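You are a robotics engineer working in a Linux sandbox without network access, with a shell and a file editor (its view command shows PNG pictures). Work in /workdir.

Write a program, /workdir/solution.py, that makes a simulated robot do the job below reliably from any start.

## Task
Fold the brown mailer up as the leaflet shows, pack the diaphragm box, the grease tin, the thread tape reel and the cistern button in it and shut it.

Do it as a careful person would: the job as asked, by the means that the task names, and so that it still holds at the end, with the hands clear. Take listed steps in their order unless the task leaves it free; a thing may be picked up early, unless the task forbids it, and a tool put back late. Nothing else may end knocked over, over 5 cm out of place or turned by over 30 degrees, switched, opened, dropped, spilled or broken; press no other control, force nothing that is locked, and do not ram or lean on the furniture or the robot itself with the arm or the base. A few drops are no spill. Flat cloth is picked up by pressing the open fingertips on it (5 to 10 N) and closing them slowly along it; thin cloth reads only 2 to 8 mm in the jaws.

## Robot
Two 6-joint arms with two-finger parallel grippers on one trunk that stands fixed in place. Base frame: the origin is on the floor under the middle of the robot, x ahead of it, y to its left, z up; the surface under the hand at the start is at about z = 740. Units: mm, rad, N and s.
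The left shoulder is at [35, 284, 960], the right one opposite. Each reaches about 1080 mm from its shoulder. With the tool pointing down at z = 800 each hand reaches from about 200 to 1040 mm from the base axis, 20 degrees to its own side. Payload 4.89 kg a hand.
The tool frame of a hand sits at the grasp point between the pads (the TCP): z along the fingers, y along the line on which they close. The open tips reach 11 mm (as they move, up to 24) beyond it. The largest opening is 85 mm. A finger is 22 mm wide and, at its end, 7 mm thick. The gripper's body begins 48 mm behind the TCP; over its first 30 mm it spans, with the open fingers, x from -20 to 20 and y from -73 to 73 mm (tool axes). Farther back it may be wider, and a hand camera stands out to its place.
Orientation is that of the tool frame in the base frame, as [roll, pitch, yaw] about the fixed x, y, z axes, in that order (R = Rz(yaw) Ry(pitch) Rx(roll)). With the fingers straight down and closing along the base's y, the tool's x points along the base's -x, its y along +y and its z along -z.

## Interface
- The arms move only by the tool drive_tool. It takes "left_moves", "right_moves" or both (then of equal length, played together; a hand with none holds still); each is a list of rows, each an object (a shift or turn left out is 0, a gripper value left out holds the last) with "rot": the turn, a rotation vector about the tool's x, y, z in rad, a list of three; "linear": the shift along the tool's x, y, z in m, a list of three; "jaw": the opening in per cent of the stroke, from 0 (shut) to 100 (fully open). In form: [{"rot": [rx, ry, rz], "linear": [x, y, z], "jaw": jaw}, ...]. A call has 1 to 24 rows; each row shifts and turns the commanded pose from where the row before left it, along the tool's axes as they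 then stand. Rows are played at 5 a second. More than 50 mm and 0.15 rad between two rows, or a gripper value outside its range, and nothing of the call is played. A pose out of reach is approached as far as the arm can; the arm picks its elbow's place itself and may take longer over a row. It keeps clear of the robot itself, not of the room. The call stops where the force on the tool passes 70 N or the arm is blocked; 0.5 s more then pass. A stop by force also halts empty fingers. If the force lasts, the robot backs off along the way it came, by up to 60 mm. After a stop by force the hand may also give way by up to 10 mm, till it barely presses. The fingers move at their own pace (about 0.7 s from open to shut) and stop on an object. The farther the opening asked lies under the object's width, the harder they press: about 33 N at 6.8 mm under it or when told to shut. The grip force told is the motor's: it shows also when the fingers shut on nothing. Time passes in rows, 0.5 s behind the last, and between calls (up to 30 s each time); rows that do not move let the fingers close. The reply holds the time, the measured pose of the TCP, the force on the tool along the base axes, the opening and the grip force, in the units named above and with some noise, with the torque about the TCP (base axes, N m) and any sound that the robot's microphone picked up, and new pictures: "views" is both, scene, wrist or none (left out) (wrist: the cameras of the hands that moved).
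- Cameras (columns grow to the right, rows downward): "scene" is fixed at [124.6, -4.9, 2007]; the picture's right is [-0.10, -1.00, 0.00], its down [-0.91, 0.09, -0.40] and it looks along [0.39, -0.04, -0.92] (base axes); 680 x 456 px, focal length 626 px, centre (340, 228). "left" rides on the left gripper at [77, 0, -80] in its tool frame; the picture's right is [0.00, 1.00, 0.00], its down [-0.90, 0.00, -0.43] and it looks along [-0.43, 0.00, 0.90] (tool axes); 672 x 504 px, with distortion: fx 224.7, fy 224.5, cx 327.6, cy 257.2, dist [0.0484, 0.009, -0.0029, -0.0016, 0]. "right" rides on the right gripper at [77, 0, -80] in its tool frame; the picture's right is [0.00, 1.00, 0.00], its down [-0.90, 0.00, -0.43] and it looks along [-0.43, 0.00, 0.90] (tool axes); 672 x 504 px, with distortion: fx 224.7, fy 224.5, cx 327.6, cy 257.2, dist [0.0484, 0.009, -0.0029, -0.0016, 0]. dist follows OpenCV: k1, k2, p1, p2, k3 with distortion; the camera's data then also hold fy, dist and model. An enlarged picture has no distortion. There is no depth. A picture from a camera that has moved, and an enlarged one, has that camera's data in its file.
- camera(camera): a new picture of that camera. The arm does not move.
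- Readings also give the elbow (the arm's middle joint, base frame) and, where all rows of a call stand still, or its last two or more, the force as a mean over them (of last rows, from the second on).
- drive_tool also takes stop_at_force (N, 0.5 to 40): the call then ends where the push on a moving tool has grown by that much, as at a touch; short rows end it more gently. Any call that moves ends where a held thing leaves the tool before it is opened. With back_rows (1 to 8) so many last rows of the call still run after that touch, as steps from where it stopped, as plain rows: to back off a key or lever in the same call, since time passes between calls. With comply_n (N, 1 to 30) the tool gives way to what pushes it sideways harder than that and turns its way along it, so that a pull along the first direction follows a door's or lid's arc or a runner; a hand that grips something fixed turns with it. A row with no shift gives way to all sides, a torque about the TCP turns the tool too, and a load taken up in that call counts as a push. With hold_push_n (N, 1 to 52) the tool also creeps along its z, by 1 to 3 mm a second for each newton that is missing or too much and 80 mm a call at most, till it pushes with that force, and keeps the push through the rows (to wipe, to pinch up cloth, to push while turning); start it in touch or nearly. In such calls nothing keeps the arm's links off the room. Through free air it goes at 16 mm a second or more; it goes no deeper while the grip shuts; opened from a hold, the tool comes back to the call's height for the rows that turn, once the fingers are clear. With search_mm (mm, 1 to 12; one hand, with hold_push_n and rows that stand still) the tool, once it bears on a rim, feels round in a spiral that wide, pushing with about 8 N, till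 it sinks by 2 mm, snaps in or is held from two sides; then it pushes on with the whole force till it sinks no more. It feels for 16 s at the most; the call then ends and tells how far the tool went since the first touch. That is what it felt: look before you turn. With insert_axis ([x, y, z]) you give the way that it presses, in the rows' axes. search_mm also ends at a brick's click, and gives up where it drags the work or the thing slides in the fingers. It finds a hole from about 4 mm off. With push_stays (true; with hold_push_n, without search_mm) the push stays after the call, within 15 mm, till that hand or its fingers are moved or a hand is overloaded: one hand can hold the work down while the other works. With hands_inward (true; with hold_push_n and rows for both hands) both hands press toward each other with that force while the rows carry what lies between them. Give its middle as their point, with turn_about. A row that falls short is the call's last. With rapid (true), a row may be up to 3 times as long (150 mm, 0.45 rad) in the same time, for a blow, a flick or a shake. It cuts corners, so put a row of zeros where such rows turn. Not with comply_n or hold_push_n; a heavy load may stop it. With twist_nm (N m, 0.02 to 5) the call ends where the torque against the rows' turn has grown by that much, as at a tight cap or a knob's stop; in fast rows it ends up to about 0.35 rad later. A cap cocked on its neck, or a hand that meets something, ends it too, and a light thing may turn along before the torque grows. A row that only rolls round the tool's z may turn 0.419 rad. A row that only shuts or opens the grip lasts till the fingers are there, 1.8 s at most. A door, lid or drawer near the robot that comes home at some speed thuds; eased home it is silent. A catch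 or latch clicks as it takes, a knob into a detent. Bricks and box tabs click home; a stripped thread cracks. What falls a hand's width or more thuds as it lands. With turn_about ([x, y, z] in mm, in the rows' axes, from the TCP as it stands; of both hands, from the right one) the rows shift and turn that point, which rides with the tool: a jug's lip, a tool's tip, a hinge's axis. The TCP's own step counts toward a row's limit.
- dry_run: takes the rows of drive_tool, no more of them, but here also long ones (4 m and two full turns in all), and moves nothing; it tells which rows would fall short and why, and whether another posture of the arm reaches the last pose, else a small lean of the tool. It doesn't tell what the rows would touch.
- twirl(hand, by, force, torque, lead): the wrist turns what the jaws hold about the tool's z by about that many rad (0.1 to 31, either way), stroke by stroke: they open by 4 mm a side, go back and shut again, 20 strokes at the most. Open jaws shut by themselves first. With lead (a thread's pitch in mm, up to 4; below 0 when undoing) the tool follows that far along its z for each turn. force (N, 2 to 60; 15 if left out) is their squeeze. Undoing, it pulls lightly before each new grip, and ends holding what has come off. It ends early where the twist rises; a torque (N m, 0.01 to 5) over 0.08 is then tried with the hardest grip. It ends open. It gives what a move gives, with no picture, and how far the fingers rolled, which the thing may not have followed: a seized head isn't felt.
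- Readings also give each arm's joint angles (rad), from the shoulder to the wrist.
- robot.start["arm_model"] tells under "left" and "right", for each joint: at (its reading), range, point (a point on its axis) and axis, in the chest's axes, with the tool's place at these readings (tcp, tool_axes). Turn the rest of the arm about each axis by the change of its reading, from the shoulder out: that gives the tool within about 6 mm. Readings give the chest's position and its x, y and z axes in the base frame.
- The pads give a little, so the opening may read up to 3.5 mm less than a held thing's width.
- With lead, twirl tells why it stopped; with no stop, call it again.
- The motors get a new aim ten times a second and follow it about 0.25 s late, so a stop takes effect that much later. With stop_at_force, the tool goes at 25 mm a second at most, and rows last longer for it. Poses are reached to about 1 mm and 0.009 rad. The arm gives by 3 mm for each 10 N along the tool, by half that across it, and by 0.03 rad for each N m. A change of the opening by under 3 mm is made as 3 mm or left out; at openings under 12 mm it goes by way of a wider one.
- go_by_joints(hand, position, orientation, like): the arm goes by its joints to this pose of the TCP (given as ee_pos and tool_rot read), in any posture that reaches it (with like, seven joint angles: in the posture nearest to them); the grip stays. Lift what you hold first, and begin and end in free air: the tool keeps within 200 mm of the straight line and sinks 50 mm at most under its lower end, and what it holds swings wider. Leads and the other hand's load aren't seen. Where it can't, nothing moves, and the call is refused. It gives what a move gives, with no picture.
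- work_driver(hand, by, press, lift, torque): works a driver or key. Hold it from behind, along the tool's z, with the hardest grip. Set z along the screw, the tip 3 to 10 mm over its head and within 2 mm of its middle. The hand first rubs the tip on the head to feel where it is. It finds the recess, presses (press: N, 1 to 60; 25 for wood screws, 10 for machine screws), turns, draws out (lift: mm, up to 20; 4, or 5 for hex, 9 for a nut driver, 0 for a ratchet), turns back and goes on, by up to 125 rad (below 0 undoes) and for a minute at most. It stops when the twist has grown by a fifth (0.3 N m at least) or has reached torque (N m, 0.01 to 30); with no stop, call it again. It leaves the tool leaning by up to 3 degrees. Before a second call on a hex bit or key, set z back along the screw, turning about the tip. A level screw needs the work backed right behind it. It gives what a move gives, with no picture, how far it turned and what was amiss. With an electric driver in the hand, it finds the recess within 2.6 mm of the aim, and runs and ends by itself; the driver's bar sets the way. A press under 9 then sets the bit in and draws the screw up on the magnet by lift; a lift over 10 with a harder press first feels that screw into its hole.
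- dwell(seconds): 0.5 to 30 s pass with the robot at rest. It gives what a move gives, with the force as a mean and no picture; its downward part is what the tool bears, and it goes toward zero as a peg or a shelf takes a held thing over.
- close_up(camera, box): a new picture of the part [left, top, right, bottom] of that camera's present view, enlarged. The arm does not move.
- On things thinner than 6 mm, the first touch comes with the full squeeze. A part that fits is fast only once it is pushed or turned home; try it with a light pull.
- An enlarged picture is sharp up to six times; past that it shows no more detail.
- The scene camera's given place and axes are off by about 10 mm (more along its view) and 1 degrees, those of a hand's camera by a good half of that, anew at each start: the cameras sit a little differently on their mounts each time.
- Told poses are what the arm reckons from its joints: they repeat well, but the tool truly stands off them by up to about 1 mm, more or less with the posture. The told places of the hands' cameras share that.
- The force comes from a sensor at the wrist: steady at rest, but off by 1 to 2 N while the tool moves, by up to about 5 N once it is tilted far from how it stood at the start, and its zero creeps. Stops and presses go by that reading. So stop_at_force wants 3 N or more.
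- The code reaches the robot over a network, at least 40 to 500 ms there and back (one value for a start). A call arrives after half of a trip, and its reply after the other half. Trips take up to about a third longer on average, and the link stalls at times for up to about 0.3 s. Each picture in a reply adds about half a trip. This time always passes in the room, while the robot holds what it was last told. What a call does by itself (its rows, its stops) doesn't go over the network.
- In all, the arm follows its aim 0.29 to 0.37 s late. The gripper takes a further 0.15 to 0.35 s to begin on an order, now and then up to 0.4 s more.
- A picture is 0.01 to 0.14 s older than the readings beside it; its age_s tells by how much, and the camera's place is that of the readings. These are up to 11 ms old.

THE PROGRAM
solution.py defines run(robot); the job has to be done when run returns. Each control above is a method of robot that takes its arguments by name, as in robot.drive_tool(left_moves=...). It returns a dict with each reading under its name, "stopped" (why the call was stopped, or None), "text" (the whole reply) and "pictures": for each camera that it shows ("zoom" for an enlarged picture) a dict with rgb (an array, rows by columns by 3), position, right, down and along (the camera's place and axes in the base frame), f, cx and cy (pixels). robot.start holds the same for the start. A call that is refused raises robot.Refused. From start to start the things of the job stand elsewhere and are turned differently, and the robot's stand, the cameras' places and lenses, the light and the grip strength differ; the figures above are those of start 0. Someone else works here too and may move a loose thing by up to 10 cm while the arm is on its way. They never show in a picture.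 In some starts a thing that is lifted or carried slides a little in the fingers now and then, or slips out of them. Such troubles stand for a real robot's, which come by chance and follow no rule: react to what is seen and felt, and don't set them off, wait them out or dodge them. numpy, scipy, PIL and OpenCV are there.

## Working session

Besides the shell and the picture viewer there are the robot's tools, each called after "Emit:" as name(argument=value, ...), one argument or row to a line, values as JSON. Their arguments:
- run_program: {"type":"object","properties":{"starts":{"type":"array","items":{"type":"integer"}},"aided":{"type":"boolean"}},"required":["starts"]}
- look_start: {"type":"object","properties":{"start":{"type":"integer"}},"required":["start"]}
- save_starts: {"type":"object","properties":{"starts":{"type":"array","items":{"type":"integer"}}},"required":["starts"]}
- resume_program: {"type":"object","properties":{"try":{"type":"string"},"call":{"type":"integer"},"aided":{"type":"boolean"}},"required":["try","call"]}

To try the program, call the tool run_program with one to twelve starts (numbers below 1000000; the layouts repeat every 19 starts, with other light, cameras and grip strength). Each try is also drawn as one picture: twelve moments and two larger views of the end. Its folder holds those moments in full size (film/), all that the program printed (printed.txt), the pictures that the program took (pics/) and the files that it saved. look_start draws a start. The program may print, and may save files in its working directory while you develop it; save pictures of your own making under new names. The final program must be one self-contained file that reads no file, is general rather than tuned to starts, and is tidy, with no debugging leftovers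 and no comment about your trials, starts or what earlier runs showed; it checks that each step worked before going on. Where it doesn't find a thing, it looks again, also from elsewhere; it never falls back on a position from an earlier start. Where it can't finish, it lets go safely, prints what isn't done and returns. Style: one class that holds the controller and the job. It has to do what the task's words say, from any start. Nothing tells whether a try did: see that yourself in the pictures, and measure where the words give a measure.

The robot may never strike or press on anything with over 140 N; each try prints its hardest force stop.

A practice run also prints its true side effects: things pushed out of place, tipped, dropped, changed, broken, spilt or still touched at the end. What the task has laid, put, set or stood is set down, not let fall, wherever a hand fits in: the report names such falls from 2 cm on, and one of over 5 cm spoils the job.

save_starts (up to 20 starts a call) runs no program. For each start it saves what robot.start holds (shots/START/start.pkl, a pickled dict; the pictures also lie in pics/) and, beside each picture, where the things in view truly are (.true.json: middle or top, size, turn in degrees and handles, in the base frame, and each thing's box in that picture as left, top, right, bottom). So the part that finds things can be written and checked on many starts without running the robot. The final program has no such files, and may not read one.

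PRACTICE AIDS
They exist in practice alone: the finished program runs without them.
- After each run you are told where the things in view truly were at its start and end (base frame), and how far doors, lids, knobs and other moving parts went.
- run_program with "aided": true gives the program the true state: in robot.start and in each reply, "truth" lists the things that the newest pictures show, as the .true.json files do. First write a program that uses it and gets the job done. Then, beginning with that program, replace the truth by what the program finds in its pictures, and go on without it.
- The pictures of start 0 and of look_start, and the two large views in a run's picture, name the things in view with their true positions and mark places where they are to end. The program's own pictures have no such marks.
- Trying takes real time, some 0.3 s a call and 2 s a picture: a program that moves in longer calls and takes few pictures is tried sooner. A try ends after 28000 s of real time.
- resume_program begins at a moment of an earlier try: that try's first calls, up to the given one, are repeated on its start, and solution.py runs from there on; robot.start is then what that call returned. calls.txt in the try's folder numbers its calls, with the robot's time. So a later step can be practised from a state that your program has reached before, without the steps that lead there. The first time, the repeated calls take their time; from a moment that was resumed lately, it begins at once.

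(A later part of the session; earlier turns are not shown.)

```bash
cd /workdir; sed -n 420,800p dev/main.py
```

```text
        match = dict(panel=panel, point=point + CARD * Z * upper, normal=normal, found=drop.max(1) > 5,
                     pixel=pixel + offset[:, None] * normal)
        return {key: values[keep] for key, values in match.items()}

    def fit(self, views, shape, spread, calibrate=False):
        """Fits the quantities in spread, and on demand the cameras' mounts, to the card's border in the views.

        Returns the shape and the share of its silhouette that was found in the pictures."""
        names = list(spread)
        prior = np.r_[[shape[name] for name in names], np.zeros(12 * calibrate)]
        scale = np.r_[list(spread.values()), [5, 5, 8, .6, .6, .6] * 2 * calibrate]
        state = prior.copy()

        def unpack(state):
            mounts = dict(zip(HANDS, state[-12:].reshape(2, 6))) if calibrate else self.mounts
            return {**shape, **dict(zip(names, state))}, mounts

        def misses(state):
            trial, mounts = unpack(state)
            return np.concatenate([np.sum((self.project(view, placed(trial, m['panel'], m['point']), mounts) - m['pixel']) * m['normal'], 1)
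                                   for view, m in zip(views, matches)])

        for reach in (14, 10, 6, 4, 3, 3):
            trial, self.mounts = unpack(state)
            matches = [self.match_rim(view, trial, reach) for view in views]
            found, miss = np.concatenate([m['found'] for m in matches]), misses(state)
            slopes = 100 * np.array([misses(state + .01 * step) - miss for step in np.eye(len(state))]).T
            change = np.zeros(len(state))
            for width in (reach / 2, reach / 3, reach / 4, reach / 4):
                weight = found / (1 + ((miss + slopes @ change) / width) ** 2) ** 2 / 4
                change = np.linalg.solve(slopes.T * weight @ slopes + np.diag(scale ** -2.),
                                         (prior - state) / scale ** 2 - slopes.T @ (weight * miss))
            state = state + change
        shape, self.mounts = unpack(state)
        return shape, np.sum(found & (abs(miss) < 2)) / max(40, len(miss))

    def search_blank(self, views):
        """The rough pose of the flat blank anywhere on the table."""
        xs, ys = np.arange(-600., 600, 4), np.arange(150., 1250, 4)
        card, seen = self.lay_out(views, lambda view: np.float32(view['card'] > .2), xs, ys, CARD)
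        votes = ((2 * card - 1) * seen).sum(0) / np.maximum(1, seen.sum(0))
        best = -np.inf,
        for yaw in range(-180, 180, 4):
            inside = np.zeros((131, 131), np.uint8)
            for _, _, _, outline in PANELS.values():
                cv2.fillPoly(inside, [np.int32(((outline - MIDDLE) @ turn(Z, yaw).T)[:, 1::-1] * 4 + 65 * 16)], 1, shift=4)
            template = 2. * inside - cv2.dilate(inside, np.ones((11, 11), np.uint8))
            _, score, _, (column, row) = cv2.minMaxLoc(correlate(votes, template))
            best = max(best, (score, yaw, xs[row], ys[column]))
        x, y, _ = vec(*best[2:], 0) - turn(Z, best[1]) @ MIDDLE
        return {**dict.fromkeys(PANELS, 0.), 'x': x, 'y': y, 'yaw': float(best[1])}

    def search_edge(self, views):
        """The y of the table's front edge: its wooden face seen from in front, a step in colour from behind."""
        xs, ys = np.arange(-360., 360, 4), np.arange(270., 760, .5)
        images, seen = self.lay_out(views, lambda view: np.log(view['rgb'] + 10), xs, ys, 0)
        step = (images[:, :, :-8] - images[:, :, 8:]).reshape(len(views), 18, 10, -1, 3).mean(2)
        seen = (seen[:, :, :-8] & seen[:, :, 8:]).reshape(len(views), 18, 10, -1).all(2)
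        ys = ys[4:-4]
        in_front = np.array([view['position'][1] < ys - 30 for view in views])[:, None]
        votes = np.tanh(np.where(in_front, step[..., 0] - step[..., 2], np.linalg.norm(step, axis=3)) / .3) * seen
        score = (votes.sum(0) / (seen.sum(0) + .5)).mean(0)
        return ys[score.argmax()] if score.max() > .25 else None

    @staticmethod
    def tint(name, rgb):
        """How much each pixel has of the thing's own colour; for the bright metal button, of any other's."""
        r, g, b = np.moveaxis(rgb, -1, 0)
        amounts = {REEL: r - g - abs(g - b), TIN: 2 * g - b - r, BOX: b - r}
        amount = amounts.get(name, np.max(list(amounts.values()), 0))
        return np.clip(7 * amount / (rgb.max(-1) + 15) - 1.4, 0, 1)

    def match_thing(self, name, views, centre, span, cell):
        """Score, place and turn of the best match for a thing's top within span of centre, on centre's level."""
        half = int(44 / cell)
        xs, ys = (c + cell * np.arange(-half - s // cell, half + s // cell + 1) for c, s in zip(centre, span))
        images, seen = self.lay_out(views, lambda view: view['rgb'], xs, ys, centre[2] + OUTLINE_LEVEL[name])
        edges, colour, total = 0, 0, .02
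        for view, image, visible in zip(views, images, seen):
            x, y, z = view['position']
            weight = cv2.erode(np.uint8(visible), np.ones((5, 5))) * (9e4 / ((xs[:, None] - x) ** 2 + (ys - y) ** 2 + (z - 20) ** 2)) ** 2
            level = cv2.GaussianBlur(np.log(image + 10), (0, 0), .8)
            slope = (cv2.Sobel(level, -1, 0, 1) + 1j * cv2.Sobel(level, -1, 1, 0)) / (8 * cell)
            edges = edges + weight * (slope ** 2).sum(2) / ((abs(slope) ** 2).sum(2) + .0012 / cell)
            colour, total = colour + weight * self.tint(name, image), total + weight
        edges, colour = edges / total, colour / total
        u, v = np.mgrid[-half:half + 1, -half:half + 1] * cell
        best = -np.inf,
        for yaw in np.arange(0, 180, 3 * cell) if name == BOX else [0.]:
            if name == BOX:
                a, b = abs(u * cos(yaw) + v * sin(yaw)) - BOX_LENGTH / 2, abs(v * cos(yaw) - u * sin(yaw)) - WIDTH[name] / 2
                outside, normal = np.maximum(a, b), math.radians(yaw) + np.pi / 2 * (b > a)
            else:
                outside, normal = np.hypot(u, v) - WIDTH[name] / 2, np.arctan2(v, u)
            line = np.exp(-(outside / max(1., .6 * cell)) ** 2)
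            score = (correlate(edges.real, line * np.cos(2 * normal)) + correlate(edges.imag, line * np.sin(2 * normal))) / line.sum()
            share = correlate(colour, (outside < -1) / np.sum(outside < -1))
            score *= np.clip({BUTTON: 1.3 - 3 * share, BOX: 8 * share}.get(name, 2 * share), 0, 1)
            _, peak, _, (column, row) = cv2.minMaxLoc(score[half:-half, half:-half])
            best = max(best, (peak, xs[half + row], ys[half + column], yaw))
        return best[0], vec(best[1], best[2], centre[2]), best[3]

    def spot(self, name, views, centres=None, span=(600, 290)):
        """Notes where a thing lies if the views show it near one of the centres, else anywhere on the table."""
        score, place, yaw = max((self.match_thing(name, views, centre, span, 2.) for centre in centres or [vec(0, self.edge + 300, 0)]),
                                key=lambda match: match[0])
        if score > .45:
            score, place, yaw = self.match_thing(name, views, place, (5, 5), .7)
        if score > .5:
            self.things[name] = place, yaw
        return score > .5

    # ---------------------------------------------------------------- finding

    def survey(self):
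        """Finds the blank, calibrates the hand cameras on its outline, and finds the edge and the things."""
        for attempt in range(3):
            centre = vec(40 * attempt, -20 * attempt, 20 * attempt)
            views = self.look_from(centre, 200, 380, 260) + self.look_from(centre, 230, 700, 310)
            self.shape = self.search_blank(views)
            views += self.look_from(self.middle(), 150, -20, 230, spin=90) + self.look_from(self.middle(), 150, 20, 230)
            self.shape, agreement = self.fit(views, self.search_blank(views), dict(x=50, y=50, yaw=20), calibrate=True)
            self.edge = self.search_edge(views)
            if agreement > .85 and self.edge:
                break
        else:
            raise RuntimeError("the blank or the table's edge was not found")
        for name in WIDTH:
            if not self.spot(name, views):
                self.find(name)

    def find(self, name):
        """Looks round the table for a thing."""
        centre = vec(WORK_X, self.edge, 0)
        for x, y, z, side, back in ((200, 170, 270, 0, 0), (400, 170, 270, 0, 0), (380, 310, 300, 0, -15),
                                    (160, 310, 320, 0, -15), (380, 30, 270, 0, 0), (420, 250, 270, -15, 0)):
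            if self.spot(name, self.look_from(centre, x, y, z, 0, side, back)):
                return
        raise RuntimeError(f'the {name} was not found')

    def flat(self):
        return not any(self.shape[name] for name in PANELS)

    def middle(self):
        origin, axes = panel_frames(self.shape)['base']
        return origin + axes @ MIDDLE

    def recognise(self, views, ranges):
        """Fits the mailer to the views, first where it is expected and then ever farther from there."""
        changing = [name for names, _ in ranges for name in np.ravel(names)]
        spread = {name: 6 if name in changing else 2 for name in list(PANELS)[1:] if self.shape[name] or name in changing}
        spread.update(x=20, y=20, yaw=10)
        for steps in ((), (4, 2), (20, 8, 3)):
            shape = self.scan(views, self.shape, ranges)
            for step in steps:
                shifts = step * np.arange(-6, 7)
                shape = self.scan(views, shape, [(('x', 'y'), product(shape['x'] + shifts, shape['y'] + shifts)),
                                                 ('yaw', shape['yaw'] + shifts / 3), *ranges])
            shape, _ = self.fit(views, shape, spread)
            shape = self.scan(views, dict(self.shape, x=shape['x'], y=shape['y'], yaw=shape['yaw']), ranges)
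            shape, agreement = self.fit(views, shape, spread)
            if agreement > .7:
                self.shape = shape
                return True
        return False

    def observe(self, *ranges):
        """Measures the mailer's pose and its folds; ranges holds (panels, angles) for folds that may have changed."""
        flat = self.flat() and not ranges
        height, lean = (100, 48) if self.shape['lid'] > 80 else (215, 22)
        for raised in (0, 70):
            centre = self.middle() - 30 * Y if flat else vec(self.shape['x'], self.shape['y'], 0)
            ready = [[(centre + (s * 185, -15, 170), attitude(0, s * 22), 0)] for s in SIDES]
            self.use_table_frame()
            if not flat:
                self.move(*ready)
            views = self.look_from(centre, 190, 60, height + raised, side=lean)
            if not flat:
                self.move(*ready)
            if self.recognise(views, ranges):
                self.use_mailer_frame()
                return views
            if flat:
                self.shape = self.search_blank(views)
        raise RuntimeError('the mailer was not recognised')

    # ---------------------------------------------------------------- taking and setting down

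    def clearance(self, name, tip, R, width):
        """The least room between the open hand at a thing and the other things or the mailer."""
        fingers = [tip + s * (width / 2 + 7) * R[:, 1] for s in SIDES]
        room = [np.linalg.norm((finger - place)[:2]) - 12 - (35 if other == BOX else WIDTH[other] / 2)
                for other, (place, _) in self.things.items() if other != name and place[2] + HEIGHT[other] > tip[2]
                for finger in fingers]
        card = placed(self.shape, *RIM[:2])
        card = card[card[:, 2] > 8]
        balls = [((0, s * y, -z), radius) for s in SIDES for y, z, radius in ((width / 2 + 6, 25, 12), (50, 80, 22))]
        for centre, radius in balls + [((70, 0, -110), 35), ((0, 0, -160), 62)]:
            room += list(np.linalg.norm(card - tip - R @ centre, axis=1) - radius)
        return min(room, default=99)

    def choose_grasp(self, name, leans, lengthwise):
        """Hand, axes and width of the best grasp that is within reach, or None."""
        place, yaw = self.things[name]
        hand = HANDS[int(place[0] > WORK_X)]
        away = place - SHOULDERS[hand]
        facing = math.degrees(math.atan2(-away[0], away[1]))
        if name == BOX:
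            ways = [(wrap(yaw + 90 * k), WIDTH[BOX] if k % 2 else BOX_LENGTH) for k in range(4) if k % 2 or lengthwise]
        else:
            ways = [(spin, WIDTH[name]) for spin in range(-90, 91, 15)]
        best, least = None, np.inf
        for spin, width in ways:
            for lean in leans:
                R = turn(Z, spin) @ attitude(back=-lean)
                room = self.clearance(name, place + 7 * Z, R, width + 22)
                cost = abs(spin - facing / 2) / 10 + lean + width + 5 * max(0, 12 - room)
                if abs(spin) <= 105 and room > -3 and spare_reach(hand, place + 7 * Z, R) > 0 and cost < least:
                    best, least = (hand, R, width), cost
        return best

    def pick(self, name, depth, leans, lengthwise=False):
        """Takes a thing with the fingertips depth above its foot; gives hand and width, or None for no grasp."""
        for _ in range(6):
            grasp = self.choose_grasp(name, leans, lengthwise)
            if not grasp:
                return None
            (hand, R, width), (place, yaw) = grasp, self.things[name]
            self.approach(hand, place, R, width + 22)
            if not self.spot(name, self.look(hand), [place], (120, 120)):
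                self.find(name)
                continue
            if np.linalg.norm(self.things[name][0] - place) > 10 or abs(wrap(2 * (self.things[name][1] - yaw))) > 20:
                continue
            R, place = turn(Z, wrap(2 * (self.things[name][1] - yaw)) / 2) @ R, self.things[name][0]
            self.go(hand, (place + 50 * Z, R), (place + 27 * Z, R))
            if self.go(hand, (place + depth * Z, R), speed=25, stop_at_force=7):
                self.go(hand, (place + depth * Z, R, width + 4))
                if abs(self.grip(hand, width - 8) - width + 1) < 3.5:
                    self.carrying = hand
                    return hand, width
                self.grip(hand, width + 22)
            self.go(hand, (place + 75 * Z, R), speed=100)
        raise RuntimeError(f'the {name} could not be taken')

    def approach(self, hand, place, R, width):
        """Brings one open hand over a place on the table, round the mailer, and the other out of its way."""
        self.use_table_frame()
        paths = []
        for other, side in zip(HANDS, SIDES):
            here = self.tip(other)[0]
            path = [((here[0], here[1], max(here[2], 75)), None)]
            if other == hand:
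                path += [(place + 75 * Z + max(0, here[2] - 130) * Z, R, width), (place + 75 * Z, R)]
            elif side * (here[0] - place[0]) < 330:
                path += [((place[0] + side * 340, self.edge + 100, 220), attitude())]
            paths.append(path)
        self.move(*paths)

    def check_held(self, name, hand, width):
        if abs(self.now[hand + '_grip_width'] - width + 1) > 4.5:
            raise RuntimeError(f'the {name} slipped out')

    def set_down(self, name, hand, width, tip):
        """Lowers the held thing till it touches, with the fingertips near tip, and opens the hand."""
        self.go(hand, (tip + 10 * Z, None), speed=80)
        self.check_held(name, hand, width)
        self.go(hand, (tip - 5 * Z, None), speed=10, stop_at_force=4)
        self.carrying = None
        self.go(hand, (self.tip(hand)[0] + .5 * Z, None))
        self.grip(hand, width + 8)

    def in_the_way(self, places):
        """Which places the blank sweeps over on its way to the edge, or the hands need for folding."""
        near = abs(places[:, 0] - WORK_X) < 270
        if self.flat():
            rim = np.vstack([RIM[1][::3], [(x, y, 0) for x, y in oblong(-160, 160, -75, 75)]]) - MIDDLE
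            for middle, yaw in self.blank_route():
                near |= np.linalg.norm(places[:, None] - middle - rim @ turn(Z, yaw).T, axis=2).min(1) < 62
        return near

    def park(self, name):
        """Sets a thing aside where it is out of the way and easy to take."""
        for _ in range(4):
            try:
                held = self.pick(name, 5, (PACKING_LEAN, 20, 28), lengthwise=True)
                if not held:
                    break
                (hand, width), start = held, self.things[name][0]
                tip, R = self.tip(hand)
                side = SIDES[HANDS.index(hand)]
                spots = np.array([(WORK_X + side * x, self.edge + y, 0) for x in range(290, 560, 10) for y in range(70, 291, 10)])
                cost = np.linalg.norm(spots - start, axis=1) + abs(spots[:, 0] - WORK_X) / 2
                for shift in (0, 12 * X, -12 * X, 12 * Y, -12 * Y):
                    cost += 1000 * self.in_the_way(spots + shift)
                for other, (place, _) in self.things.items():
                    cost += 50 * (other != name) * np.maximum(0, 98 - np.linalg.norm(spots - place, axis=1))
                spot = spots[cost.argmin()]
                spin = math.degrees(math.atan2(-R[1, 1], -R[0, 1]))
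                self.go(hand, (tip + 30 * Z, R), speed=100)
                self.go(hand, ((tip[0], min(tip[1], self.edge + 300), tip[2] + 30), R), (spot + 35 * Z, turn(Z, -spin) @ R), speed=160)
                self.set_down(name, hand, width, spot + 5 * Z)
                self.things[name] = spot, self.things[name][1] - spin
                self.go(hand, (spot + 75 * Z, None, width + 22))
                if self.spot(name, self.look(hand), [spot], (30, 30)):
                    return
            except RuntimeError as error:
                print(f'Setting the {name} aside:', error)
                self.withdraw()
        raise RuntimeError(f'the {name} could not be set aside')

    # ---------------------------------------------------------------- bringing the blank to the edge

    def blank_route(self):
        """The blank's middle and yaw, step by step: toward the edge, along it, round, and out over it."""
        (x, y, _), yaw = self.middle(), wrap(self.shape['yaw'] - 15) + 15
        turning = WORK_X + 2 * max(0, self.edge - 530) * (yaw < -85), self.edge + 150
        stations = vec((x, y, yaw), (x, turning[1], yaw), (*turning, yaw), (*turning, 0), (WORK_X, self.edge + OVER_EDGE + MIDDLE[1], 0))
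        return [(vec(x, y, 0), yaw) for a, b in zip(stations, stations[1:])
                for x, y, yaw in np.linspace(a, b, 1 + math.ceil(max(abs(b - a) / (20, 20, 5))))[1:]]

    def shove(self, holds, route):
        """Sets each shut hand against the card's edge at a hold (tip, way out, axes) and takes it along a route."""
        shape, start = self.shape, self.middle()
        self.move(*[[(p + out + 110 * Z, R, 0)] for p, out, R in holds], rate=42)
        if self.flat():
            self.shape, agreement = self.fit(self.look(*HANDS), shape, dict(x=10, y=10, yaw=5))
            moved, self.shape = np.linalg.norm(self.middle() - start), shape
            if agreement < .6 or moved > 4:
                return
        holds = [(against(p + .7 * Z, Z, R), out, R) for p, out, R in holds]
        self.move(*[[(p + out + 8 * Z, R)] for p, out, R in holds])
        self.move(*[[(p + out, R), (p, R)] for p, out, R in holds], speed=40)
        self.use_table_frame()
        self.move(*[[(middle + turn(Z, yaw) @ (p - MIDDLE), turn(Z, yaw) @ R) for middle, yaw in route] for p, _, R in holds], speed=110)
        middle, yaw = route[-1]
        x, y, _ = middle - turn(Z, yaw) @ MIDDLE
        self.shape = {**shape, 'x': x, 'y': y, 'yaw': wrap(yaw)}
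        self.use_mailer_frame()
        self.move(*[[(p + out / 3 + z * Z, R) for z in (0, 110)] for p, out, R in holds])

    def draw_blank_in(self):
        """Presses on the blank with one hand and draws it nearer, for when it lies too far off for both."""
        start, R = self.middle() - 50 * Y + CARD * Z, attitude(back=-25)
        hand = HANDS[int(start[0] > 0)]
        self.approach(hand, start, R, 0)
        self.go(hand, (start + 15 * Z, R))
        self.press(hand, start, 10)
        end = self.tip(hand)[0] - 70 * Y
        self.go(hand, (end, R), speed=50)
        self.go(hand, (end + 100 * Z, R))

    def turn_blank(self):
        """Holds the blank between two diagonally opposite notches and takes it as far as the arms allow.

        The hold is loose where the fingers turn it by the short ears instead of the long linings."""
        self.use_mailer_frame()
        route, best, least = self.blank_route(), None, np.inf
        yaw = route[0][1]
        for x, y in oblong(-1, 1, -1, 1):
            notch, out = vec(150.3 * x, 65.7 * y, 0), vec(11 * x, 11 * y, 0)
            slant = wrap(math.degrees(math.atan2(notch[1], notch[0])) + yaw)
            spare = min(spare_reach(hand, self.origin + self.axes @ (notch + out) * s, attitude()) for hand, s in zip(HANDS, SIDES))
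            loose = x * y * yaw < 0
            part = [(middle, angle) for middle, angle in route
                    if abs(slant + angle - yaw) <= max(71, abs(slant)) + .1 and abs(angle) >= loose * min(28, abs(yaw) - .1)]
            cost = abs(part[-1][1]) + loose
            if abs(slant) < 76 and spare > 0 and cost < least:
                R = attitude(spin=0 if cos((yaw + part[-1][1]) / 2) > 0 else 180)
                best, least = ([(s * notch, s * out, R) for s in SIDES], part), cost
        if best:
            self.shove(*best)
        else:
            self.draw_blank_in()

    def square_up(self, play=3):
        """Pushes the two linings till the front wall's crease lies on the table's edge, within play."""
        for _ in range(4):
            self.use_mailer_frame()
            goal = vec(self.middle()[0], self.edge + OVER_EDGE + MIDDLE[1], 0)
            ways = vec(*[self.edge + OVER_EDGE - (self.origin + self.axes @ (s * 174, 0, 0))[1] for s in SIDES])
```

```bash
cd /workdir; sed -n 800,1212p dev/main.py
```

```text
            ways = vec(*[self.edge + OVER_EDGE - (self.origin + self.axes @ (s * 174, 0, 0))[1] for s in SIDES])
            if abs(ways.mean()) < play and abs(ways[1] - ways[0]) < 4 * play:
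                return
            ends = np.where(ways + .35 * ways[::-1] > 0, -1, 1)
            self.shove([(vec(s * 174, end * 63.2, 0), 12 * end * Y, attitude(0, s * 12)) for s, end in zip(SIDES, ends)], [(goal, 0.)])
            self.observe()
        raise RuntimeError("the mailer could not be set square at the table's edge")

    def place_blank(self):
        for _ in range(14):
            blocking = [name for name, (place, _) in self.things.items() if self.in_the_way(place[None])[0]]
            for name in blocking:
                self.park(name)
            if not blocking:
                if abs(wrap(self.shape['yaw'])) < 20 and abs(self.middle()[0] - WORK_X) < 20:
                    return self.square_up()
                self.attempt('Turning the blank', self.turn_blank)
            views = self.observe()
            for name in WIDTH:
                self.spot(name, views)
        raise RuntimeError("the blank could not be brought to the table's edge")

    # ---------------------------------------------------------------- folding the tray

    def achieve(self, what, action, ranges, done):
        """Does a folding step, again and harder if need be, until the measured shape says that it is done."""
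        for attempt in range(3):
            self.use_mailer_frame()
            self.attempt(what, action, attempt)
            self.observe(*ranges)
            if done(self.shape):
                return
        raise RuntimeError(f'{what} did not work')

    @staticmethod
    def behind_lid(angle, x=None, reach=None):
        """The right fingertip behind the back wall and the lid when these stand at angle."""
        R = attitude(-90, np.interp(angle, (50, 100), (55, 20)), np.interp(angle, (25, 80, 95, 140), (0, 36, 36, 0)))
        x = np.interp(angle, (20, 70, 100, 115), (104, 92, 40, 20)) if x is None else x
        reach = np.interp(angle, (70, 100, 120, 140), (112, 100, 95, 42)) if reach is None else reach
        out = vec(0, sin(angle), -cos(angle))
        return against(vec(x, 56.5 + reach * cos(angle), 1.5 + reach * sin(angle)) + 1.5 * out, out, R), R

    def way_from_lid(self):
        return [self.behind_lid(80, 70, 90), self.behind_lid(65, 110, 100),
                ((170, 130, 100), attitude(-90, 45, 15)), ((210, 110, 130), attitude(-45, 30), 0)]

    def fold_back_wall(self, attempt):
        """Pressing on the overhang tips the lid up for a finger to get under it and fold it far over."""
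        up, rod, leant, flank = attitude(), attitude(-90, 55), attitude(back=-18), attitude(-90, -18)
        self.square_up()
        self.move(left=[((0, -100, 120), up, 60), ((0, -100, 12), up)], right=[((190, 168, 120), rod, 0), ((155, 168, 30), rod)])
        self.go('left', ((0, -100, -7), up), speed=40)
        self.go('right', ((145, 168, 13), rod), ((106, 168, 13), rod), speed=100)
        self.go('left', ((0, -100, 3), up), speed=15)
        self.go('left', ((0, -100, 25), up), ((15, -12, 35), leant, 75))
        self.pin('left', (15, -12, CARD), 21)
        self.go('right', *[self.behind_lid(a) for a in (*range(10, 111, 10), *range(100, 39, -10))], speed=100)
        self.go('left', ((15, -12, 15), leant), ((15, -20, 40), leant), ((-172, -10, 50), flank), ((-172, 0, 15), flank), rate=42)
        self.pin('left', (-172, 0, CARD), 44)
        self.go('right', *[self.behind_lid(a) for a in range(50, 151, 10)], speed=100)
        self.press('right', self.behind_lid(155)[0], 33 + 6 * attempt)
        self.wait(9)
        self.go('right', *[self.behind_lid(a, 20, 42 if a > 105 else 60) for a in range(150, 89, -10)], *self.way_from_lid(), speed=130)
        self.go('left', ((-172, 0, 30), flank), ((-172, -10, 120), flank, 0))

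    def ease_lid_back(self, attempt):
        """The lid comes to rest leaning over the base, with its right wing bent by the lifting; this puts both right."""
        leant = attitude(back=-18)
        self.move(left=[((-60, -35, 130), leant, 75), ((0, -12, 35), leant)], right=[((215, 10, 150), attitude(-45, 45), 64)])
        self.pin('left', (0, -12, CARD), 21)
        self.clear_wing(1, 85 - 3 * attempt)
        self.unpin('left')

    @staticmethod
    def before_front_wall(angle, gap=0.):
        """The right fingertip under or before the front wall when that stands at angle."""
        lean = np.interp(angle, (70, 110), (20, 0))
        R, hinge = attitude(0, 17, -lean), vec(40, -56.5, 1.5)
        along, out = vec(0, -cos(angle), sin(angle)), vec(0, -sin(angle), -cos(angle))
        if angle < 90 - lean:
            face, down = vec(0, cos(lean), sin(lean)), vec(0, sin(lean), -cos(lean))
            return hinge + 48 * along + 1.5 * out + 14 * down - (11 + gap) * face, R
        return against(hinge + np.interp(angle, (100, 160), (34, 42)) * along + (1.5 + gap) * out, out, R), R

    def fold_front_wall(self, attempt):
        post = attitude(0, -19, -11)
        start, R = self.before_front_wall(0, 10)
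        self.square_up(5)
        self.move(left=[((-90, -15, 120), post, 0), ((-32, -2, 70), post), ((-32, 11, 20), post)],
                  right=[((200, -40, 150), attitude(0, 18), 0), (start + (20, -18, 100), attitude(0, 18, -15))])
        self.pin('left', (-32, 11, CARD), 40)
        self.go('right', (start + (0, -12, 25), R), (start, R), speed=120)
        self.go('right', *[self.before_front_wall(a) for a in range(0, 151, 10)], speed=55)
        self.press('right', self.before_front_wall(155)[0], 30 + 6 * attempt)
        self.wait(9)
        self.go('right', *[self.before_front_wall(a) for a in range(150, 69, -10)], self.before_front_wall(70, 15), speed=80)
        self.go('right', (self.before_front_wall(70, 15)[0] + (40, 0, 90), attitude(0, 20, -10)))
        self.unpin('left')

    @staticmethod
    def outside_ear(side, end, angle, gap=0.):
        """A fingertip outside an ear (end: -1 front, 1 back) when that is turned in by angle."""
        if end > 0:
            R = attitude(0, side * 40, np.interp(angle, (35, 85), (0, -24)))
        else:
            R = attitude(0, side * np.interp(angle, (35, 80), (25, 40)))
        along, out = vec(side * cos(angle), -end * sin(angle), 0), vec(side * sin(angle), end * cos(angle), 0)
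        hinge = vec(side * 89.8, end * 56.5, np.interp(angle, (35, 90), (10, 17)))
        return against(hinge + np.interp(angle, (0, 30, 60), (44, 40, 34)) * along + (1.5 + gap) * out, out, R), R

    def fold_ears(self, side):
        """Sweeps the front ear and then the back ear of one side right over, so that they spring back square."""
        work, other = HANDS[::-side]
        post, ears = attitude(0, -side * 14, -17), [f'{work} {end} ear' for end in ('front', 'back')]
        self.square_up(12)
        for end, ear in zip(SIDES, ears):
            angle = np.clip(self.shape[ear], -75, 0)
            start, R = self.outside_ear(side, end, angle, 26)
            if end < 0:
                self.move(**{other: [((-side * 60, -10, 110), post, 0), ((-side * 25, 6, 20), post)],
                             work: [(start + (side * 40, -10, 100), R, 0)]})
                self.pin(other, (-side * 25, 6, CARD), 28)
            else:
                way = (side * 135, -10), (side * 172, 30), (side * 172, 120), (start[0], 120)
                self.go(work, *[((x, y, 22), R) for x, y in way], speed=130)
            self.go(work, (start, R))
            self.go(work, *[self.outside_ear(side, end, a) for a in np.linspace(angle, 162, 14)], speed=60)
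            self.wait(2.5)
            self.go(work, *[self.outside_ear(side, end, a) for a in (145, 125, 105, 88)], speed=60)
            self.shape[ear] = 88.
        self.go(work, ((side * 140, 0, 30), None), ((side * 160, -10, 110), attitude(0, side * 25)), speed=120)
        self.unpin(other)

    def slide_tray(self, inset):
        """Takes the tray by its front wall and slides it, square to the edge, till its middle is inset behind that."""
        def slide(_):
            R = attitude(90, 8)
            self.go('right', ((60, -60, 120), R, 36), ((38, -60, 70), R), ((34, -59, 22), R), ((34, -56.5, 22), R, 6))
            self.grip('right', 0)
            self.shape.update(y=self.edge + inset, yaw=0.)
            self.use_mailer_frame()
            self.go('right', ((34, -56.5, 22), R), speed=70)
            self.grip('right', 30)
            self.go('right', ((44, -58, 110), R))

        self.achieve('Sliding the tray', slide, (),
                     lambda shape: abs(shape['y'] - self.edge - inset) < inset / 10 + 3 and abs(shape['yaw']) < 5)

    @staticmethod
    def fork(side, x, y, z, lean, width=40.):
        """The open hand, leant outward, with its inner fingertip x from the tray's middle at height z."""
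        reach = width / 2 + 3.75
        R = attitude(0, side * lean, np.interp(lean, (25, 55), (-10, 3)))
        return vec(side * (x + reach * cos(lean)), y, z - reach * sin(lean)), R, width

    def clear_wing(self, side, back):
        """Bends a wing back, out of the way of the side that rises before it, and pushes the back wall to that angle."""
        hand, R = HANDS[side > 0], attitude(-side * 90, side * 55)
        crease, out = vec(side * 81.9, 56.5, 112), side * 15 * X
        self.go(hand, ((side * 165, 48, 140), R, 64), ((side * 130, 48, 125), R), ((side * 97, 48, 112), R), (crease + out, R, 20), speed=130)
        self.grip(hand, 0)
        self.go(hand, *[(crease + turn(Z, side * a) @ out, turn(Z, side * a) @ R) for a in (12, 24, 36)])
        self.wait(1)
        self.go(hand, *[(crease + turn(Z, side * a) @ out, turn(Z, side * a) @ R) for a in (22, 10)])
        self.grip(hand, 30)
        self.go(hand, (self.tip(hand)[0] + (13.5 + 112 * cos(back)) * Y, None), speed=40)
        self.go(hand, ((side * 100, 64, 114), None), ((side * 165, 68, 140), R), ((side * 215, 10, 140), attitude(-side * 45, side * 45)))
        self.shape[hand + ' wing'] = -10.

    def lift_side(self, side):
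        """Stands a side up: a flat one from under its overhanging corner, one that has sprung back by its wall."""
        hand = HANDS[side > 0]
        if self.shape[hand + ' wall'] > 25:
            path = (170, 110, 45), (140, 78, 50), (95, 78, 50), (70, 72, 42)
            return self.go(hand, *[self.fork(side, x, 0, z, lean) for x, z, lean in path], speed=80)
        self.go(hand, self.fork(side, 220, -46, 120, 40, 0), self.fork(side, 220, -48, 25, 58, 0))
        self.go(hand, self.fork(side, 210, -48, -15, 58, 0), self.fork(side, 177, -48, -15, 58, 0), speed=100)
        path = []
        for a in range(0, 91, 10):
            off = np.interp(a, (0, 30, 90), (16, 6, 3))
            path.append(self.fork(side, 93.3 + 80 * cos(a) + off * sin(a), np.interp(a, (35, 80), (-46, 0)),
                                  1.5 + 80 * sin(a) - off * cos(a), 58, 40 * (a > 60)))
        self.go(hand, *path, speed=80)
        self.go(hand, *[self.fork(side, x, 0, z, lean) for x, z, lean in ((84, 82, 58), (70, 78, 50), (61, 68, 40))], speed=50)

    def seat_lining(self, side):
        """Turns the lining down over the ears, pinches it till its tabs are over their slots and lets it sink in."""
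        hand, up = HANDS[side > 0], attitude(back=-10)
        path = (57, 56, 32), (56, 44, 20), (56, 32, 8), (57, 14, 0), (72, 13, -5)
        self.go(hand, *[self.fork(side, x, 0, z, lean) for x, z, lean in path], speed=50)
        self.go(hand, ((side * 91, 0, 14), up, 22), speed=30)
        self.grip(hand, 0)
        self.grip(hand, 20)
        self.go(hand, ((side * 97, 0, 14), up), speed=15)
        self.go(hand, ((side * 92, 0, 8), up), speed=7)
        self.grip(hand, 28)
        self.go(hand, ((side * 90, 0, 20), up), ((side * 89, -12, 72), up))

    def roll_side(self, side, attempt):
        """Rolls a side over the ears and presses on its top till both tabs have clicked home."""
        work, other = HANDS[::-side]
        post, thumb = attitude(-side * 45, -side * 16, -9), attitude(side * 90, 0, -10)
        self.move(**{other: [((-side * 60, -10, 120), post, 0), ((-side * 32, 4, 20), post)]})
        self.pin(other, (-side * 38, 4, CARD), 33)
        if self.shape[work + ' wall'] < 80:
            back_is_free = self.shape[other + ' wall'] < 80
            if self.shape[work + ' wing'] > -5 or back_is_free and (attempt or self.shape['back'] > 90.3):
                self.clear_wing(side, 85 if back_is_free else 90)
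            self.lift_side(side)
            self.seat_lining(side)
        self.go(work, ((side * 89, -22, 76), attitude(side * 45, 0, -12), 0), ((side * 88, -12, 72), thumb))
        for y, force in ((-7, 32), (-24, 42), (8, 42)):
            self.go(work, ((side * 88, y, 60), thumb), speed=60)
            self.press(work, (side * 87, y, 51), force)
            self.go(work, ((side * 88, y, 62), thumb), speed=60)
            if self.clicks > 1 or not self.clicks and not attempt:
                break
        self.go(work, ((side * 100, -15, 85), thumb), ((side * 150, -35, 120), attitude(side * 45, side * 15, -10)))
        self.unpin(other)
        if self.clicks:
            self.shape.update(front=90., back=90.)

    def raise_walls(self):
        ears = [(f'{hand} {end} ear', range(-65, 16, 10)) for end in ('front', 'back') for hand in HANDS]
        self.achieve('Folding the back wall', self.fold_back_wall,
                     [('back', range(0, 121, 6)), ('lid', range(-6, 25, 3)), ('right wing', range(0, 41, 8)), *ears[2:]],
                     lambda shape: shape['back'] > 88)
        self.achieve('Easing the lid back', self.ease_lid_back, [('back', range(78, 103, 3)), ('right wing', range(-18, 23, 8))],
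                     lambda shape: shape['back'] < 93.5)
        self.achieve('Folding the front wall', self.fold_front_wall,
                     [('front', range(0, 91, 6)), *ears[:2]], lambda shape: shape['front'] > 83)

    def turn_ears_in(self):
        for hand, side in zip(HANDS[::-1], SIDES[::-1]):
            ears = [f'{hand} {end} ear' for end in ('front', 'back')]
            self.achieve(f'Turning the {hand} ears in', lambda _: self.fold_ears(side),
                         [(ear, range(-80, 91, 10)) for ear in ears] + [('back', range(70, 101, 3))],
                         lambda shape: min(shape[ear] for ear in ears) > 55)

    def roll_sides(self):
        states = [(wall, wall / 2, 0) for wall in range(0, 61, 10)] + [(50, 40, 30), (50, 40, 62), (90, 80, 99), (90, 90, 90)]
        self.slide_tray(16)
        for hand, side in zip(HANDS[::-1], SIDES[::-1]):
            self.clicks = 0
            self.achieve(f'Rolling the {hand} side', lambda attempt: self.roll_side(side, attempt),
                         [([f'{hand} {part}' for part in ('wall', 'top', 'lining')], states)],
                         lambda shape: self.clicks and shape[hand + ' wall'] > 80)
            self.shape.update({f'{hand} {part}': 90. for part in ('wall', 'top', 'lining')})
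        self.slide_tray(90)

    # ---------------------------------------------------------------- packing

    def slot(self, name):
        """Where a thing's foot belongs, in the mailer's frame: the four lie in two stacks, clear of the wings and flap."""
        x, below = STACKS[name]
        return vec(x, 4, CARD + HEIGHT.get(below, 0))

    def stow(self, name):
        depth = 5 if STACKS[name][1] else 7.5
        held = self.pick(name, depth, (PACKING_LEAN,))
        if not held:
            return self.park(name)
        (hand, width), R, goal = held, attitude(back=-PACKING_LEAN), self.slot(name)
        self.use_mailer_frame()
        tip = self.tip(hand)[0]
        if abs(tip[0]) > 100:
            side = np.sign(tip[0])
            self.go(hand, (tip + 30 * Z, None), speed=100)
            self.go(hand, ((side * 215, -15, 36), R), ((side * 145, -8, 72), R), speed=160)
        else:
            self.go(hand, ((tip[0], tip[1], 72), None), speed=100)
        self.go(hand, ((goal[0], goal[1], 70), R), speed=160)
        self.set_down(name, hand, width, goal + depth * Z)
        self.go(hand, ((goal[0], goal[1], 70), R))

    def seen_in_tray(self, name):
        """Looks into the tray from above and notes the thing's place if it is there."""
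        self.use_mailer_frame()
        hand, side = min(zip(HANDS, SIDES), key=lambda pair: abs(self.tip(pair[0])[0][0]))
        R, here = attitude(back=-PACKING_LEAN), self.tip(hand)[0]
        if abs(here[0]) > 100:
            self.go(hand, ((here[0], here[1], max(here[2], 110)), None), ((side * max(215, abs(here[0])), -15, 130), R))
        views = []
        for x in (-15, 70):
            self.go(hand, ((side * x, 0, 105), R, 80))
            views += self.look(hand)
        self.go(hand, ((side * 215, -20, 120), R))
        return self.spot(name, views, [self.origin + (CARD + z) * Z for z in (0, HEIGHT.get(STACKS[name][1], 19))], (70, 40))

    def pack(self, name):
        for _ in range(6):
            if not self.attempt(f'Packing the {name}', self.stow, name):
                self.observe()
            if not self.seen_in_tray(name):
                self.find(name)
            elif np.linalg.norm(self.axes.T @ (self.things[name][0] - self.origin) - self.slot(name)) < 13:
                return
        raise RuntimeError(f'the {name} could not be packed')

    # ---------------------------------------------------------------- the lid

    def use_lid_frame(self):
        """The mailer's frame as it would be if the lid stood exactly upright on a square tray."""
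        p, R = panel_frames(self.shape)['lid']
        self.axes = R @ turn(X, -90)
        self.origin = p + R @ (0, 104.4, 1.5) - self.axes @ (0, 56.5, 49.4)

    def fold_wing(self, side):
        """Turns a wing in with the front finger and pinches it flat on the lid."""
        hand, R = HANDS[side > 0], attitude(-side * 90, side * 60)
        arc = [((side * (87.4 + 27 * cos(a) + 1.5 * sin(a)), 77.5 - 27 * sin(a) + 1.5 * cos(a), 98), R) for a in range(0, 91, 15)]
        self.go(hand, ((side * 150, 92, 115), R, 27), ((side * 114, 92, 98), R))
        self.go(hand, *arc, ((side * 40, 50.5, 96), R), speed=60)
        self.go(hand, ((side * 40, 54, 96), R, 12))
        self.grip(hand, 0)

    @staticmethod
    def outside_flap(angle, gap=0.):
        R, along, out = attitude(0, -30), vec(0, -sin(angle), cos(angle)), vec(0, cos(angle), sin(angle))
        return against(vec(-5, 56.5, 159) + 31 * along + (1.5 + gap) * out, out, R), R

    def crease_lid(self, attempt):
        """The right hand holds the lid while the left folds the flap; then each hand creases a wing."""
        self.use_lid_frame()
        R, start = attitude(-90, 55), self.outside_flap(0, 16)
        self.move(left=[((-200, 20, 240), start[1], 0)], right=[((190, 20, 200), R, 44), ((150, 56.5, 175), R)])
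        self.go('right', ((61, 56.5, 112), R), speed=100)
        self.grip('right', 0)
        self.go('left', (start[0] + (-60, 0, 50), None), start)
        self.go('left', *[self.outside_flap(a) for a in (*range(0, 121, 15), 125)], speed=60)
        self.wait(6)
        self.go('left', *[self.outside_flap(a) for a in (105, 85, 65)], self.outside_flap(60, 20),
                ((-170, 70, 200), attitude(45, -45)), speed=130)
        self.fold_wing(-1)
        self.grip('right', 30)
        self.go('right', ((150, 56.5, 170), R))
        self.fold_wing(1)
        self.move(*[[((s * 42, 58.5 - width / 2, 97), None, width) for width in range(16, 45, 4)] + [((s * 42, 36.5, 97), None, 70)]
                    for s in SIDES])
        self.move(*[[((s * 140, 36.5, 120), None), ((s * 190, 10, 170), attitude(-s * 45, s * 30))] for s in SIDES])

    @staticmethod
    def on_lid(angle, gap=0.):
        """The open right hand with its front finger on the lid; from 60 degrees on, its rear one backs the tray."""
        lean = np.interp(angle, (0, 30, 60, 90), (8, 18, 40, 10))
        along, out, across = vec(0, -sin(angle), cos(angle)), vec(0, cos(angle), sin(angle)), vec(0, cos(lean), -sin(lean))
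        reach = np.interp(angle, (0, 20, 40, 60, 75, 90), (86, 80, 66, 52.5, 55, 57))
        tip = vec(-10, 56.5, 49.4) + reach * along + (1.5 + gap) * out + across * (30 + 7.5 * (out @ across > 0))
        return tip + 4.1 * vec(0, sin(lean), cos(lean)), attitude(-90, 22, lean), 60

    @staticmethod
    def on_flap(lid, flap, reach=30., gap=0.):
        R, angle = attitude(0, -18, -33), lid + flap
        along, out = vec(0, -sin(angle), cos(angle)), vec(0, cos(angle), sin(angle))
        return against(vec(-5, 56.5 - 109.6 * sin(lid), 49.4 + 109.6 * cos(lid)) + reach * along + (1.5 + gap) * out, out, R), R

    def tuck_lid_in(self, attempt):
        """The right hand lowers the lid while the left first holds the tray and then guides the flap inside."""
        start, (above, R), hold = self.on_lid(-8, gap=8), self.on_flap(58, 55, gap=14), attitude(-90, -22)
        self.move(left=[((-140, -15, 130), hold, 0), ((-100, -15, 75), hold), ((-96, -15, 58), hold)],
                  right=[(start[0] + (190, 0, 10), start[1], 60), (start[0] + (140, 0, 0), None), start])
        self.pin('left', (-96, -15, 51), 23)
        self.go('right', *[self.on_lid(a) for a in range(-8, 57, 8)], self.on_lid(62), speed=60)
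        self.go('left', ((-97, -15, 58), hold), ((-115, -70, 72), attitude(-60, -25, -10)),
                ((-70, -115, above[2]), attitude(-20, -20, -25)), (above, R))
        self.go('left', *[self.on_flap(59, a) for a in range(60, 121, 10)], self.on_flap(59, 122), speed=60)
        for steps in (((64, 122, 28), (68, 121, 25)), ((73, 117, 17), (77, 112, 10))):
            self.move(left=[self.on_flap(*step) for step in steps], right=[self.on_lid(step[0] + 3) for step in steps], speed=30)
        self.go('left', ((-15, -85, 68), R), ((-130, -90, 130), attitude(0, -18, -20)))
        self.go('right', self.on_lid(86), self.on_lid(90), self.on_lid(90, gap=-2), speed=25)
        self.wait(8)
        self.go('right', self.on_lid(90, gap=10), ((150, -40, 170), None))

    def prepare_lid(self):
        self.observe(('lid', range(-10, 21, 3)))
        wings = [hand + ' wing' for hand in HANDS]
        self.shape.update(dict.fromkeys(wings, 95.), flap=64.)
        self.achieve('Creasing the lid', self.crease_lid,
                     [('lid', range(-10, 21, 3)), ('flap', range(0, 101, 8))] + [(wing, (0, 20, 40, 100)) for wing in wings],
                     lambda shape: shape['flap'] > 40 and min(shape[wing] for wing in wings) > 60)

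    def shut(self):
        self.shape.update(lid=90., flap=90.)
        self.achieve('Shutting the lid', self.tuck_lid_in, [('lid', range(0, 91, 5)), ('flap', range(50, 91, 10))],
                     lambda shape: shape['lid'] > 84)

    # ---------------------------------------------------------------- the job

    def work(self):
        steps = [('find the mailer and the things', self.survey),
                 ("bring the blank to the table's edge", self.place_blank),
                 ('raise the front and back wall', self.raise_walls),
                 ('turn the ears in', self.turn_ears_in),
                 ('roll the side walls over', self.roll_sides),
                 *[(f'pack the {name}', lambda name=name: self.pack(name)) for name in STACKS],
                 ('fold the wings and the flap', self.prepare_lid),
                 ('shut the lid', self.shut)]
        for index, (_, step) in enumerate(steps):
            try:
                step()
            except (RuntimeError, self.robot.Refused) as error:
                print(f'Stopped: {error}. Not done:', '; '.join(what for what, _ in steps[index:]))
                try:
                    self.withdraw()
                except (RuntimeError, self.robot.Refused) as error:
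                    print('The hands could not be drawn back:', error)
                return
        print('The mailer is folded, packed and shut.')


def run(robot):
    MailerPacker(robot).work()
```

```bash
cd /workdir; cat dev/tail.py; cat dev/mk.sh; cat dev/res.py; cat dev/obs.py
```

```text
import pickle, time
NAMES = {'front wall': 'front', 'back wall': 'back', 'tuck flap': 'flap'}
AB = lambda n: ''.join(w[0] for w in n.split()).upper() + ('n' if 'wing' in n else '') if ' ' in n else n


class Dev(MailerPacker):
    override = True

    def log(self, *a):
        with open('log.txt', 'a') as f:
            print(f"{self.now['clock']:.0f}", *a, file=f)

    def play(self, steps, **options):
        stopped = super().play(steps, **options)
        if 'views' in options: self.seen = self.now
        extra = [l for l in self.now['text'].split('\n') if l and not l.startswith(('clock', 'left_', 'right_', 'chest', 'stops so far', 'left joints allow', 'right joints allow'))]
        if extra and 'views' not in options and not (stopped and 'stop_at_force' in options and 'left the' not in stopped):
            self.log('   TEXT', ' '.join(extra).split('; the commanded')[0][:150])
        return stopped

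    def realign(self, hand):
        before = self.lag(hand)
        super().realign(hand)
        if before > 2.5 or self.lag(hand) > 1.4: self.log('   REALIGN', hand, round(before, 1), round(self.lag(hand), 1))

    def look(self, *hands):
        views = super().look(*hands)
        self.looks = getattr(self, 'looks', 0) + 1
        T = self.seen.get('truth') or []
        T = T['things'] if isinstance(T, dict) else T
        self.T, self.true = {t['name']: t for t in T}, {}
        for n, t in self.T.items():
            if n == 'brown mailer':
                p = TABLE_AXES.T @ (t['centre'] - TABLE_ORIGIN)
                self.true.update(x=p[0], y=p[1], yaw=wrap(t['yaw'] + 90.))
            elif 'now' in t and n.startswith('brown mailer '):
                n = n[13:]
                self.true[NAMES.get(n, n.replace('lid wing', 'wing').replace('outer wall', 'wall').replace('wall top', 'top').replace('inner wall', 'lining'))] = t['now']
        return views

    def fit(self, *a, **k):
        shape, self.agreement = super().fit(*a, **k)
        return shape, self.agreement

    def compare(self, tag):
        s, t = self.shape, self.true
        self.log(tag, f"L{self.looks} q={self.agreement:.2f} ({s['x']:.0f},{s['y'] - self.edge:.1f},{s['yaw']:.1f})",
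                 'err ' + ','.join(f"{wrap(s[k] - t[k]):.1f}" for k in ('x', 'y', 'yaw')) if 'x' in t else '',
                 *[f"{AB(n)}={s[n]:.0f}" + (f"/{t[n]:.0f}" if n in t else '') for n in list(PANELS)[1:] if abs(s[n]) > 2 or abs(t.get(n, 0)) > 2])

    def survey(self):
        super().survey()
        self.compare(f'survey edge {self.edge}')

    def observe(self, *ranges):
        before, views = dict(self.shape), None
        try:
            views = super().observe(*ranges)
        except RuntimeError as e:
            self.log('OBSERVE FAILED', e)
            if not (self.true and self.override):
                raise
        self.compare('  observe')
        self.saved = getattr(self, 'saved', []) + [dict(look=self.looks, clock=self.seen['clock'], before=before, ranges=[(n, list(r)) for n, r in ranges], true=self.true, after=dict(self.shape), mounts=self.mounts, edge=self.edge, things=dict(self.things))]
        pickle.dump(self.saved, open('observed.pkl', 'wb'))
        if self.override:
            bad = [k for k, v in self.true.items() if abs(wrap(self.shape[k] - v)) > (2.5 if k in ('x', 'y', 'yaw') else 3 if k in ('back', 'lid', 'front') else 15)]
            if bad:
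                self.log('    OVERRIDE', *map(AB, bad))
                self.shape.update({k: float(self.true[k]) for k in bad})
            self.use_mailer_frame()
        return views or self.look(*HANDS)

    def match_thing(self, *a):
        r = super().match_thing(*a)
        self.score = r[0]
        return r

    def spot(self, name, views, centres=None, span=(600, 290)):
        ok = super().spot(name, views, centres, span)
        t = self.T.get(name)
        err = np.round(self.things[name][0] - TABLE_AXES.T @ (t['centre'] - TABLE_ORIGIN) + HEIGHT[name] / 2 * Z) if ok and t else None
        if centres or (err is not None and abs(err).max() > 3):
            self.log('    spot', name[:4], f'L{self.looks} {self.score:.2f}', np.int32(self.things[name][0] - (0, self.edge, 0)) if ok else 'NOT SEEN', 'err', err, f"tilt {t['tilt']}" if t and t['tilt'] else '')
        return ok

    def set_down(self, name, hand, width, tip):
        super().set_down(name, hand, width, tip)
        self.log('    down', name[:4], np.round(self.tip(hand)[0] - tip, 1))

    def press(self, hand, point, force):
        idle = self.now[hand + '_force'][2]
        super().press(hand, point, force)
        self.log('    press', hand[0], force, f"{self.now[hand + '_force'][2] - idle:.0f}N z={self.tip(hand)[0][2]:.1f} clicks {self.clicks}")

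    def shove(self, holds, route):
        self.log('    shove', np.int32(holds[1][0][:2]), 'to', np.int32(route[-1][0][:2] - (0, self.edge)), round(route[-1][1]))
        super().shove(holds, route)

    def note(self, tag, cam='scene'):
        r = self.robot.camera(camera=cam)
        T = r.get('truth') or []
        T = {t['name'].replace('brown mailer ', ''): t for t in (T['things'] if isinstance(T, dict) else T)}
        m = T.get('brown mailer')
        self.log(f'[{tag}]', f"({-m['centre'][1]:.0f},{m['centre'][0] - self.edge:.0f},{m['centre'][2]:.0f}) {m['yaw'] + 90:.0f} {m['tilt']}" if m else '',
                 *[f"{AB(n)}={t['now']:.0f}" for n, t in sorted(T.items()) if abs(t.get('now', 0)) > 1.5], '|',
                 *[','.join(f'{v:.0f}' for v in self.axes.T @ TABLE_AXES.T @ self.now[h + '_force']) for h in HANDS])

    def seat_lining(self, side):
        self.note('lifted', HANDS[side > 0])
        super().seat_lining(side)
        self.note('seated', HANDS[side > 0])

    def clear_wing(self, side, back):
        super().clear_wing(side, back)
        self.note('wing', HANDS[side > 0])

    def withdraw(self):
        self.log('WITHDRAW')
        super().withdraw()


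def announce(name):
    def method(self, *a, **k):
        self.log(name, *a)
        try:
            return getattr(MailerPacker, name)(self, *a, **k)
        except Exception as e:
            self.log('ERROR in', name, str(e)[:150])
            raise
    setattr(Dev, name, method)


for name in 'park turn_blank find fold_back_wall ease_lid_back fold_front_wall fold_ears slide_tray roll_side stow crease_lid tuck_lid_in draw_blank_in'.split():
    announce(name)


def run(robot):
    Dev(robot).work()
#!/bin/bash
cd /workdir; if [ "$1" = final ]; then cp dev/main.py solution.py; else cat dev/main.py dev/tail.py $@ > solution.py; fi; python3 -c "import solution"
"""res.py RUN TIME [RUN TIME ...] -- body.py : builds solution.py that resumes with the state of the last observe at TIME."""
import sys,pickle,re,os,numpy as np
args=sys.argv[1:]; body=open(args[-1]).read(); S={}
for run,t in zip(args[:-1:2],args[1:-1:2]):
    t=float(t); d=f'/workdir/runs/{run}/'
    calls=[(int(l.split()[0]),float(l.split()[1])) for l in open(d+'calls.txt') if l[0].isdigit()]
    n,tt=min(calls,key=lambda c:abs(c[1]-t))
    times=[float(l.split()[0]) for l in open(d+'log.txt') if re.match(r'\d+ +observe',l)]
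    o=pickle.load(open(d+'observed.pkl','rb'))[max(i for i,x in enumerate(times) if x<=t+.6)]
    S[round(tt,1)]=dict(shape={k:round(float(v),2) for k,v in o['after'].items()},mounts={h:np.round(v,3).tolist() for h,v in o['mounts'].items()},edge=float(o['edge']),things={k:(p.tolist(),float(y)) for k,(p,y) in o.get('things',{}).items()})
    print(run,'call',n,'t',tt)
open('/tmp/res_tail.py','w').write(f'''

STATES={S!r}
def restore(robot, cls=None):
    j=(cls or Dev)(robot); s=STATES[min(STATES,key=lambda t:abs(t-robot.start['clock']))]
    j.shape=dict(s['shape']); j.edge=s['edge']; j.mounts={{h:np.array(v) for h,v in s['mounts'].items()}}; j.things={{k:(np.array(p),y) for k,(p,y) in s['things'].items()}}
    j.jaw={{h:(0 if w<1.5 else w) for h,w in j.jaw.items()}}; j.use_mailer_frame(); j.agreement=0
    return j
'''+body)
os.system('./mk.sh /tmp/res_tail.py')
"""Offline access to the observes of a run: list of (record, views)."""
import glob,pickle,re,numpy as np,cv2
from data import *
import main
from main import *
def load(run,C=MailerPacker):
    recs=pickle.load(open(f'/workdir/runs/{run}/observed.pkl','rb'))
    nums=sorted({int(f.split('/')[-1][:3]) for f in glob.glob(f'/workdir/runs/{run}/pics/*_left.png')+glob.glob(f'/workdir/runs/{run}/pics/*_right.png')}-{0})
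    j=bare(C); out=[]
    for r in recs: out.append(r)
    return j,out,nums
def pair(j,run,n): return views(j,run,[n])
def draw(j,V,shape,fn='/tmp/a.png',zoom=3,box=None):
    ims=[]
    for v in V:
        a=cv2.resize(np.uint8(np.clip(v['rgb'][...,::-1],0,255)),None,fx=zoom,fy=zoom,interpolation=cv2.INTER_CUBIC)
        m=j.match_rim(v,shape,3)
        P=j.project(v,placed(shape,m['panel'],m['point']))
        for p,q,f in zip(P,m['pixel'],m['found']):
            cv2.circle(a,tuple(np.int32(((p+.5)*zoom-.5)*16)),24,(0,255,0) if f else (0,0,255),-1,16,4)
        c=np.int32(P.mean(0)*zoom); h=int(125*zoom); ims.append(cv2.getRectSubPix(a,(2*h+60,2*h),tuple(map(float,c))))
    cv2.imwrite(fn,np.hstack(ims))
def looks(run):
    import os
    P=f'/workdir/runs/{run}/pics/'
    alln=sorted({int(f.split('/')[-1][:3]) for f in glob.glob(P+'*.png')}-{0})
    kinds=[]
    log=open(f'/workdir/runs/{run}/log.txt').read().split('\n')
    out=[]; L=0; it=iter(alln)
    for l in log:
        m=re.search(r' L(\d+) ',l)
        if m:
            while L<int(m.group(1)): out.append(next(it)); L+=1
        elif re.match(r'\d+ \[',l): next(it)
    return out
```

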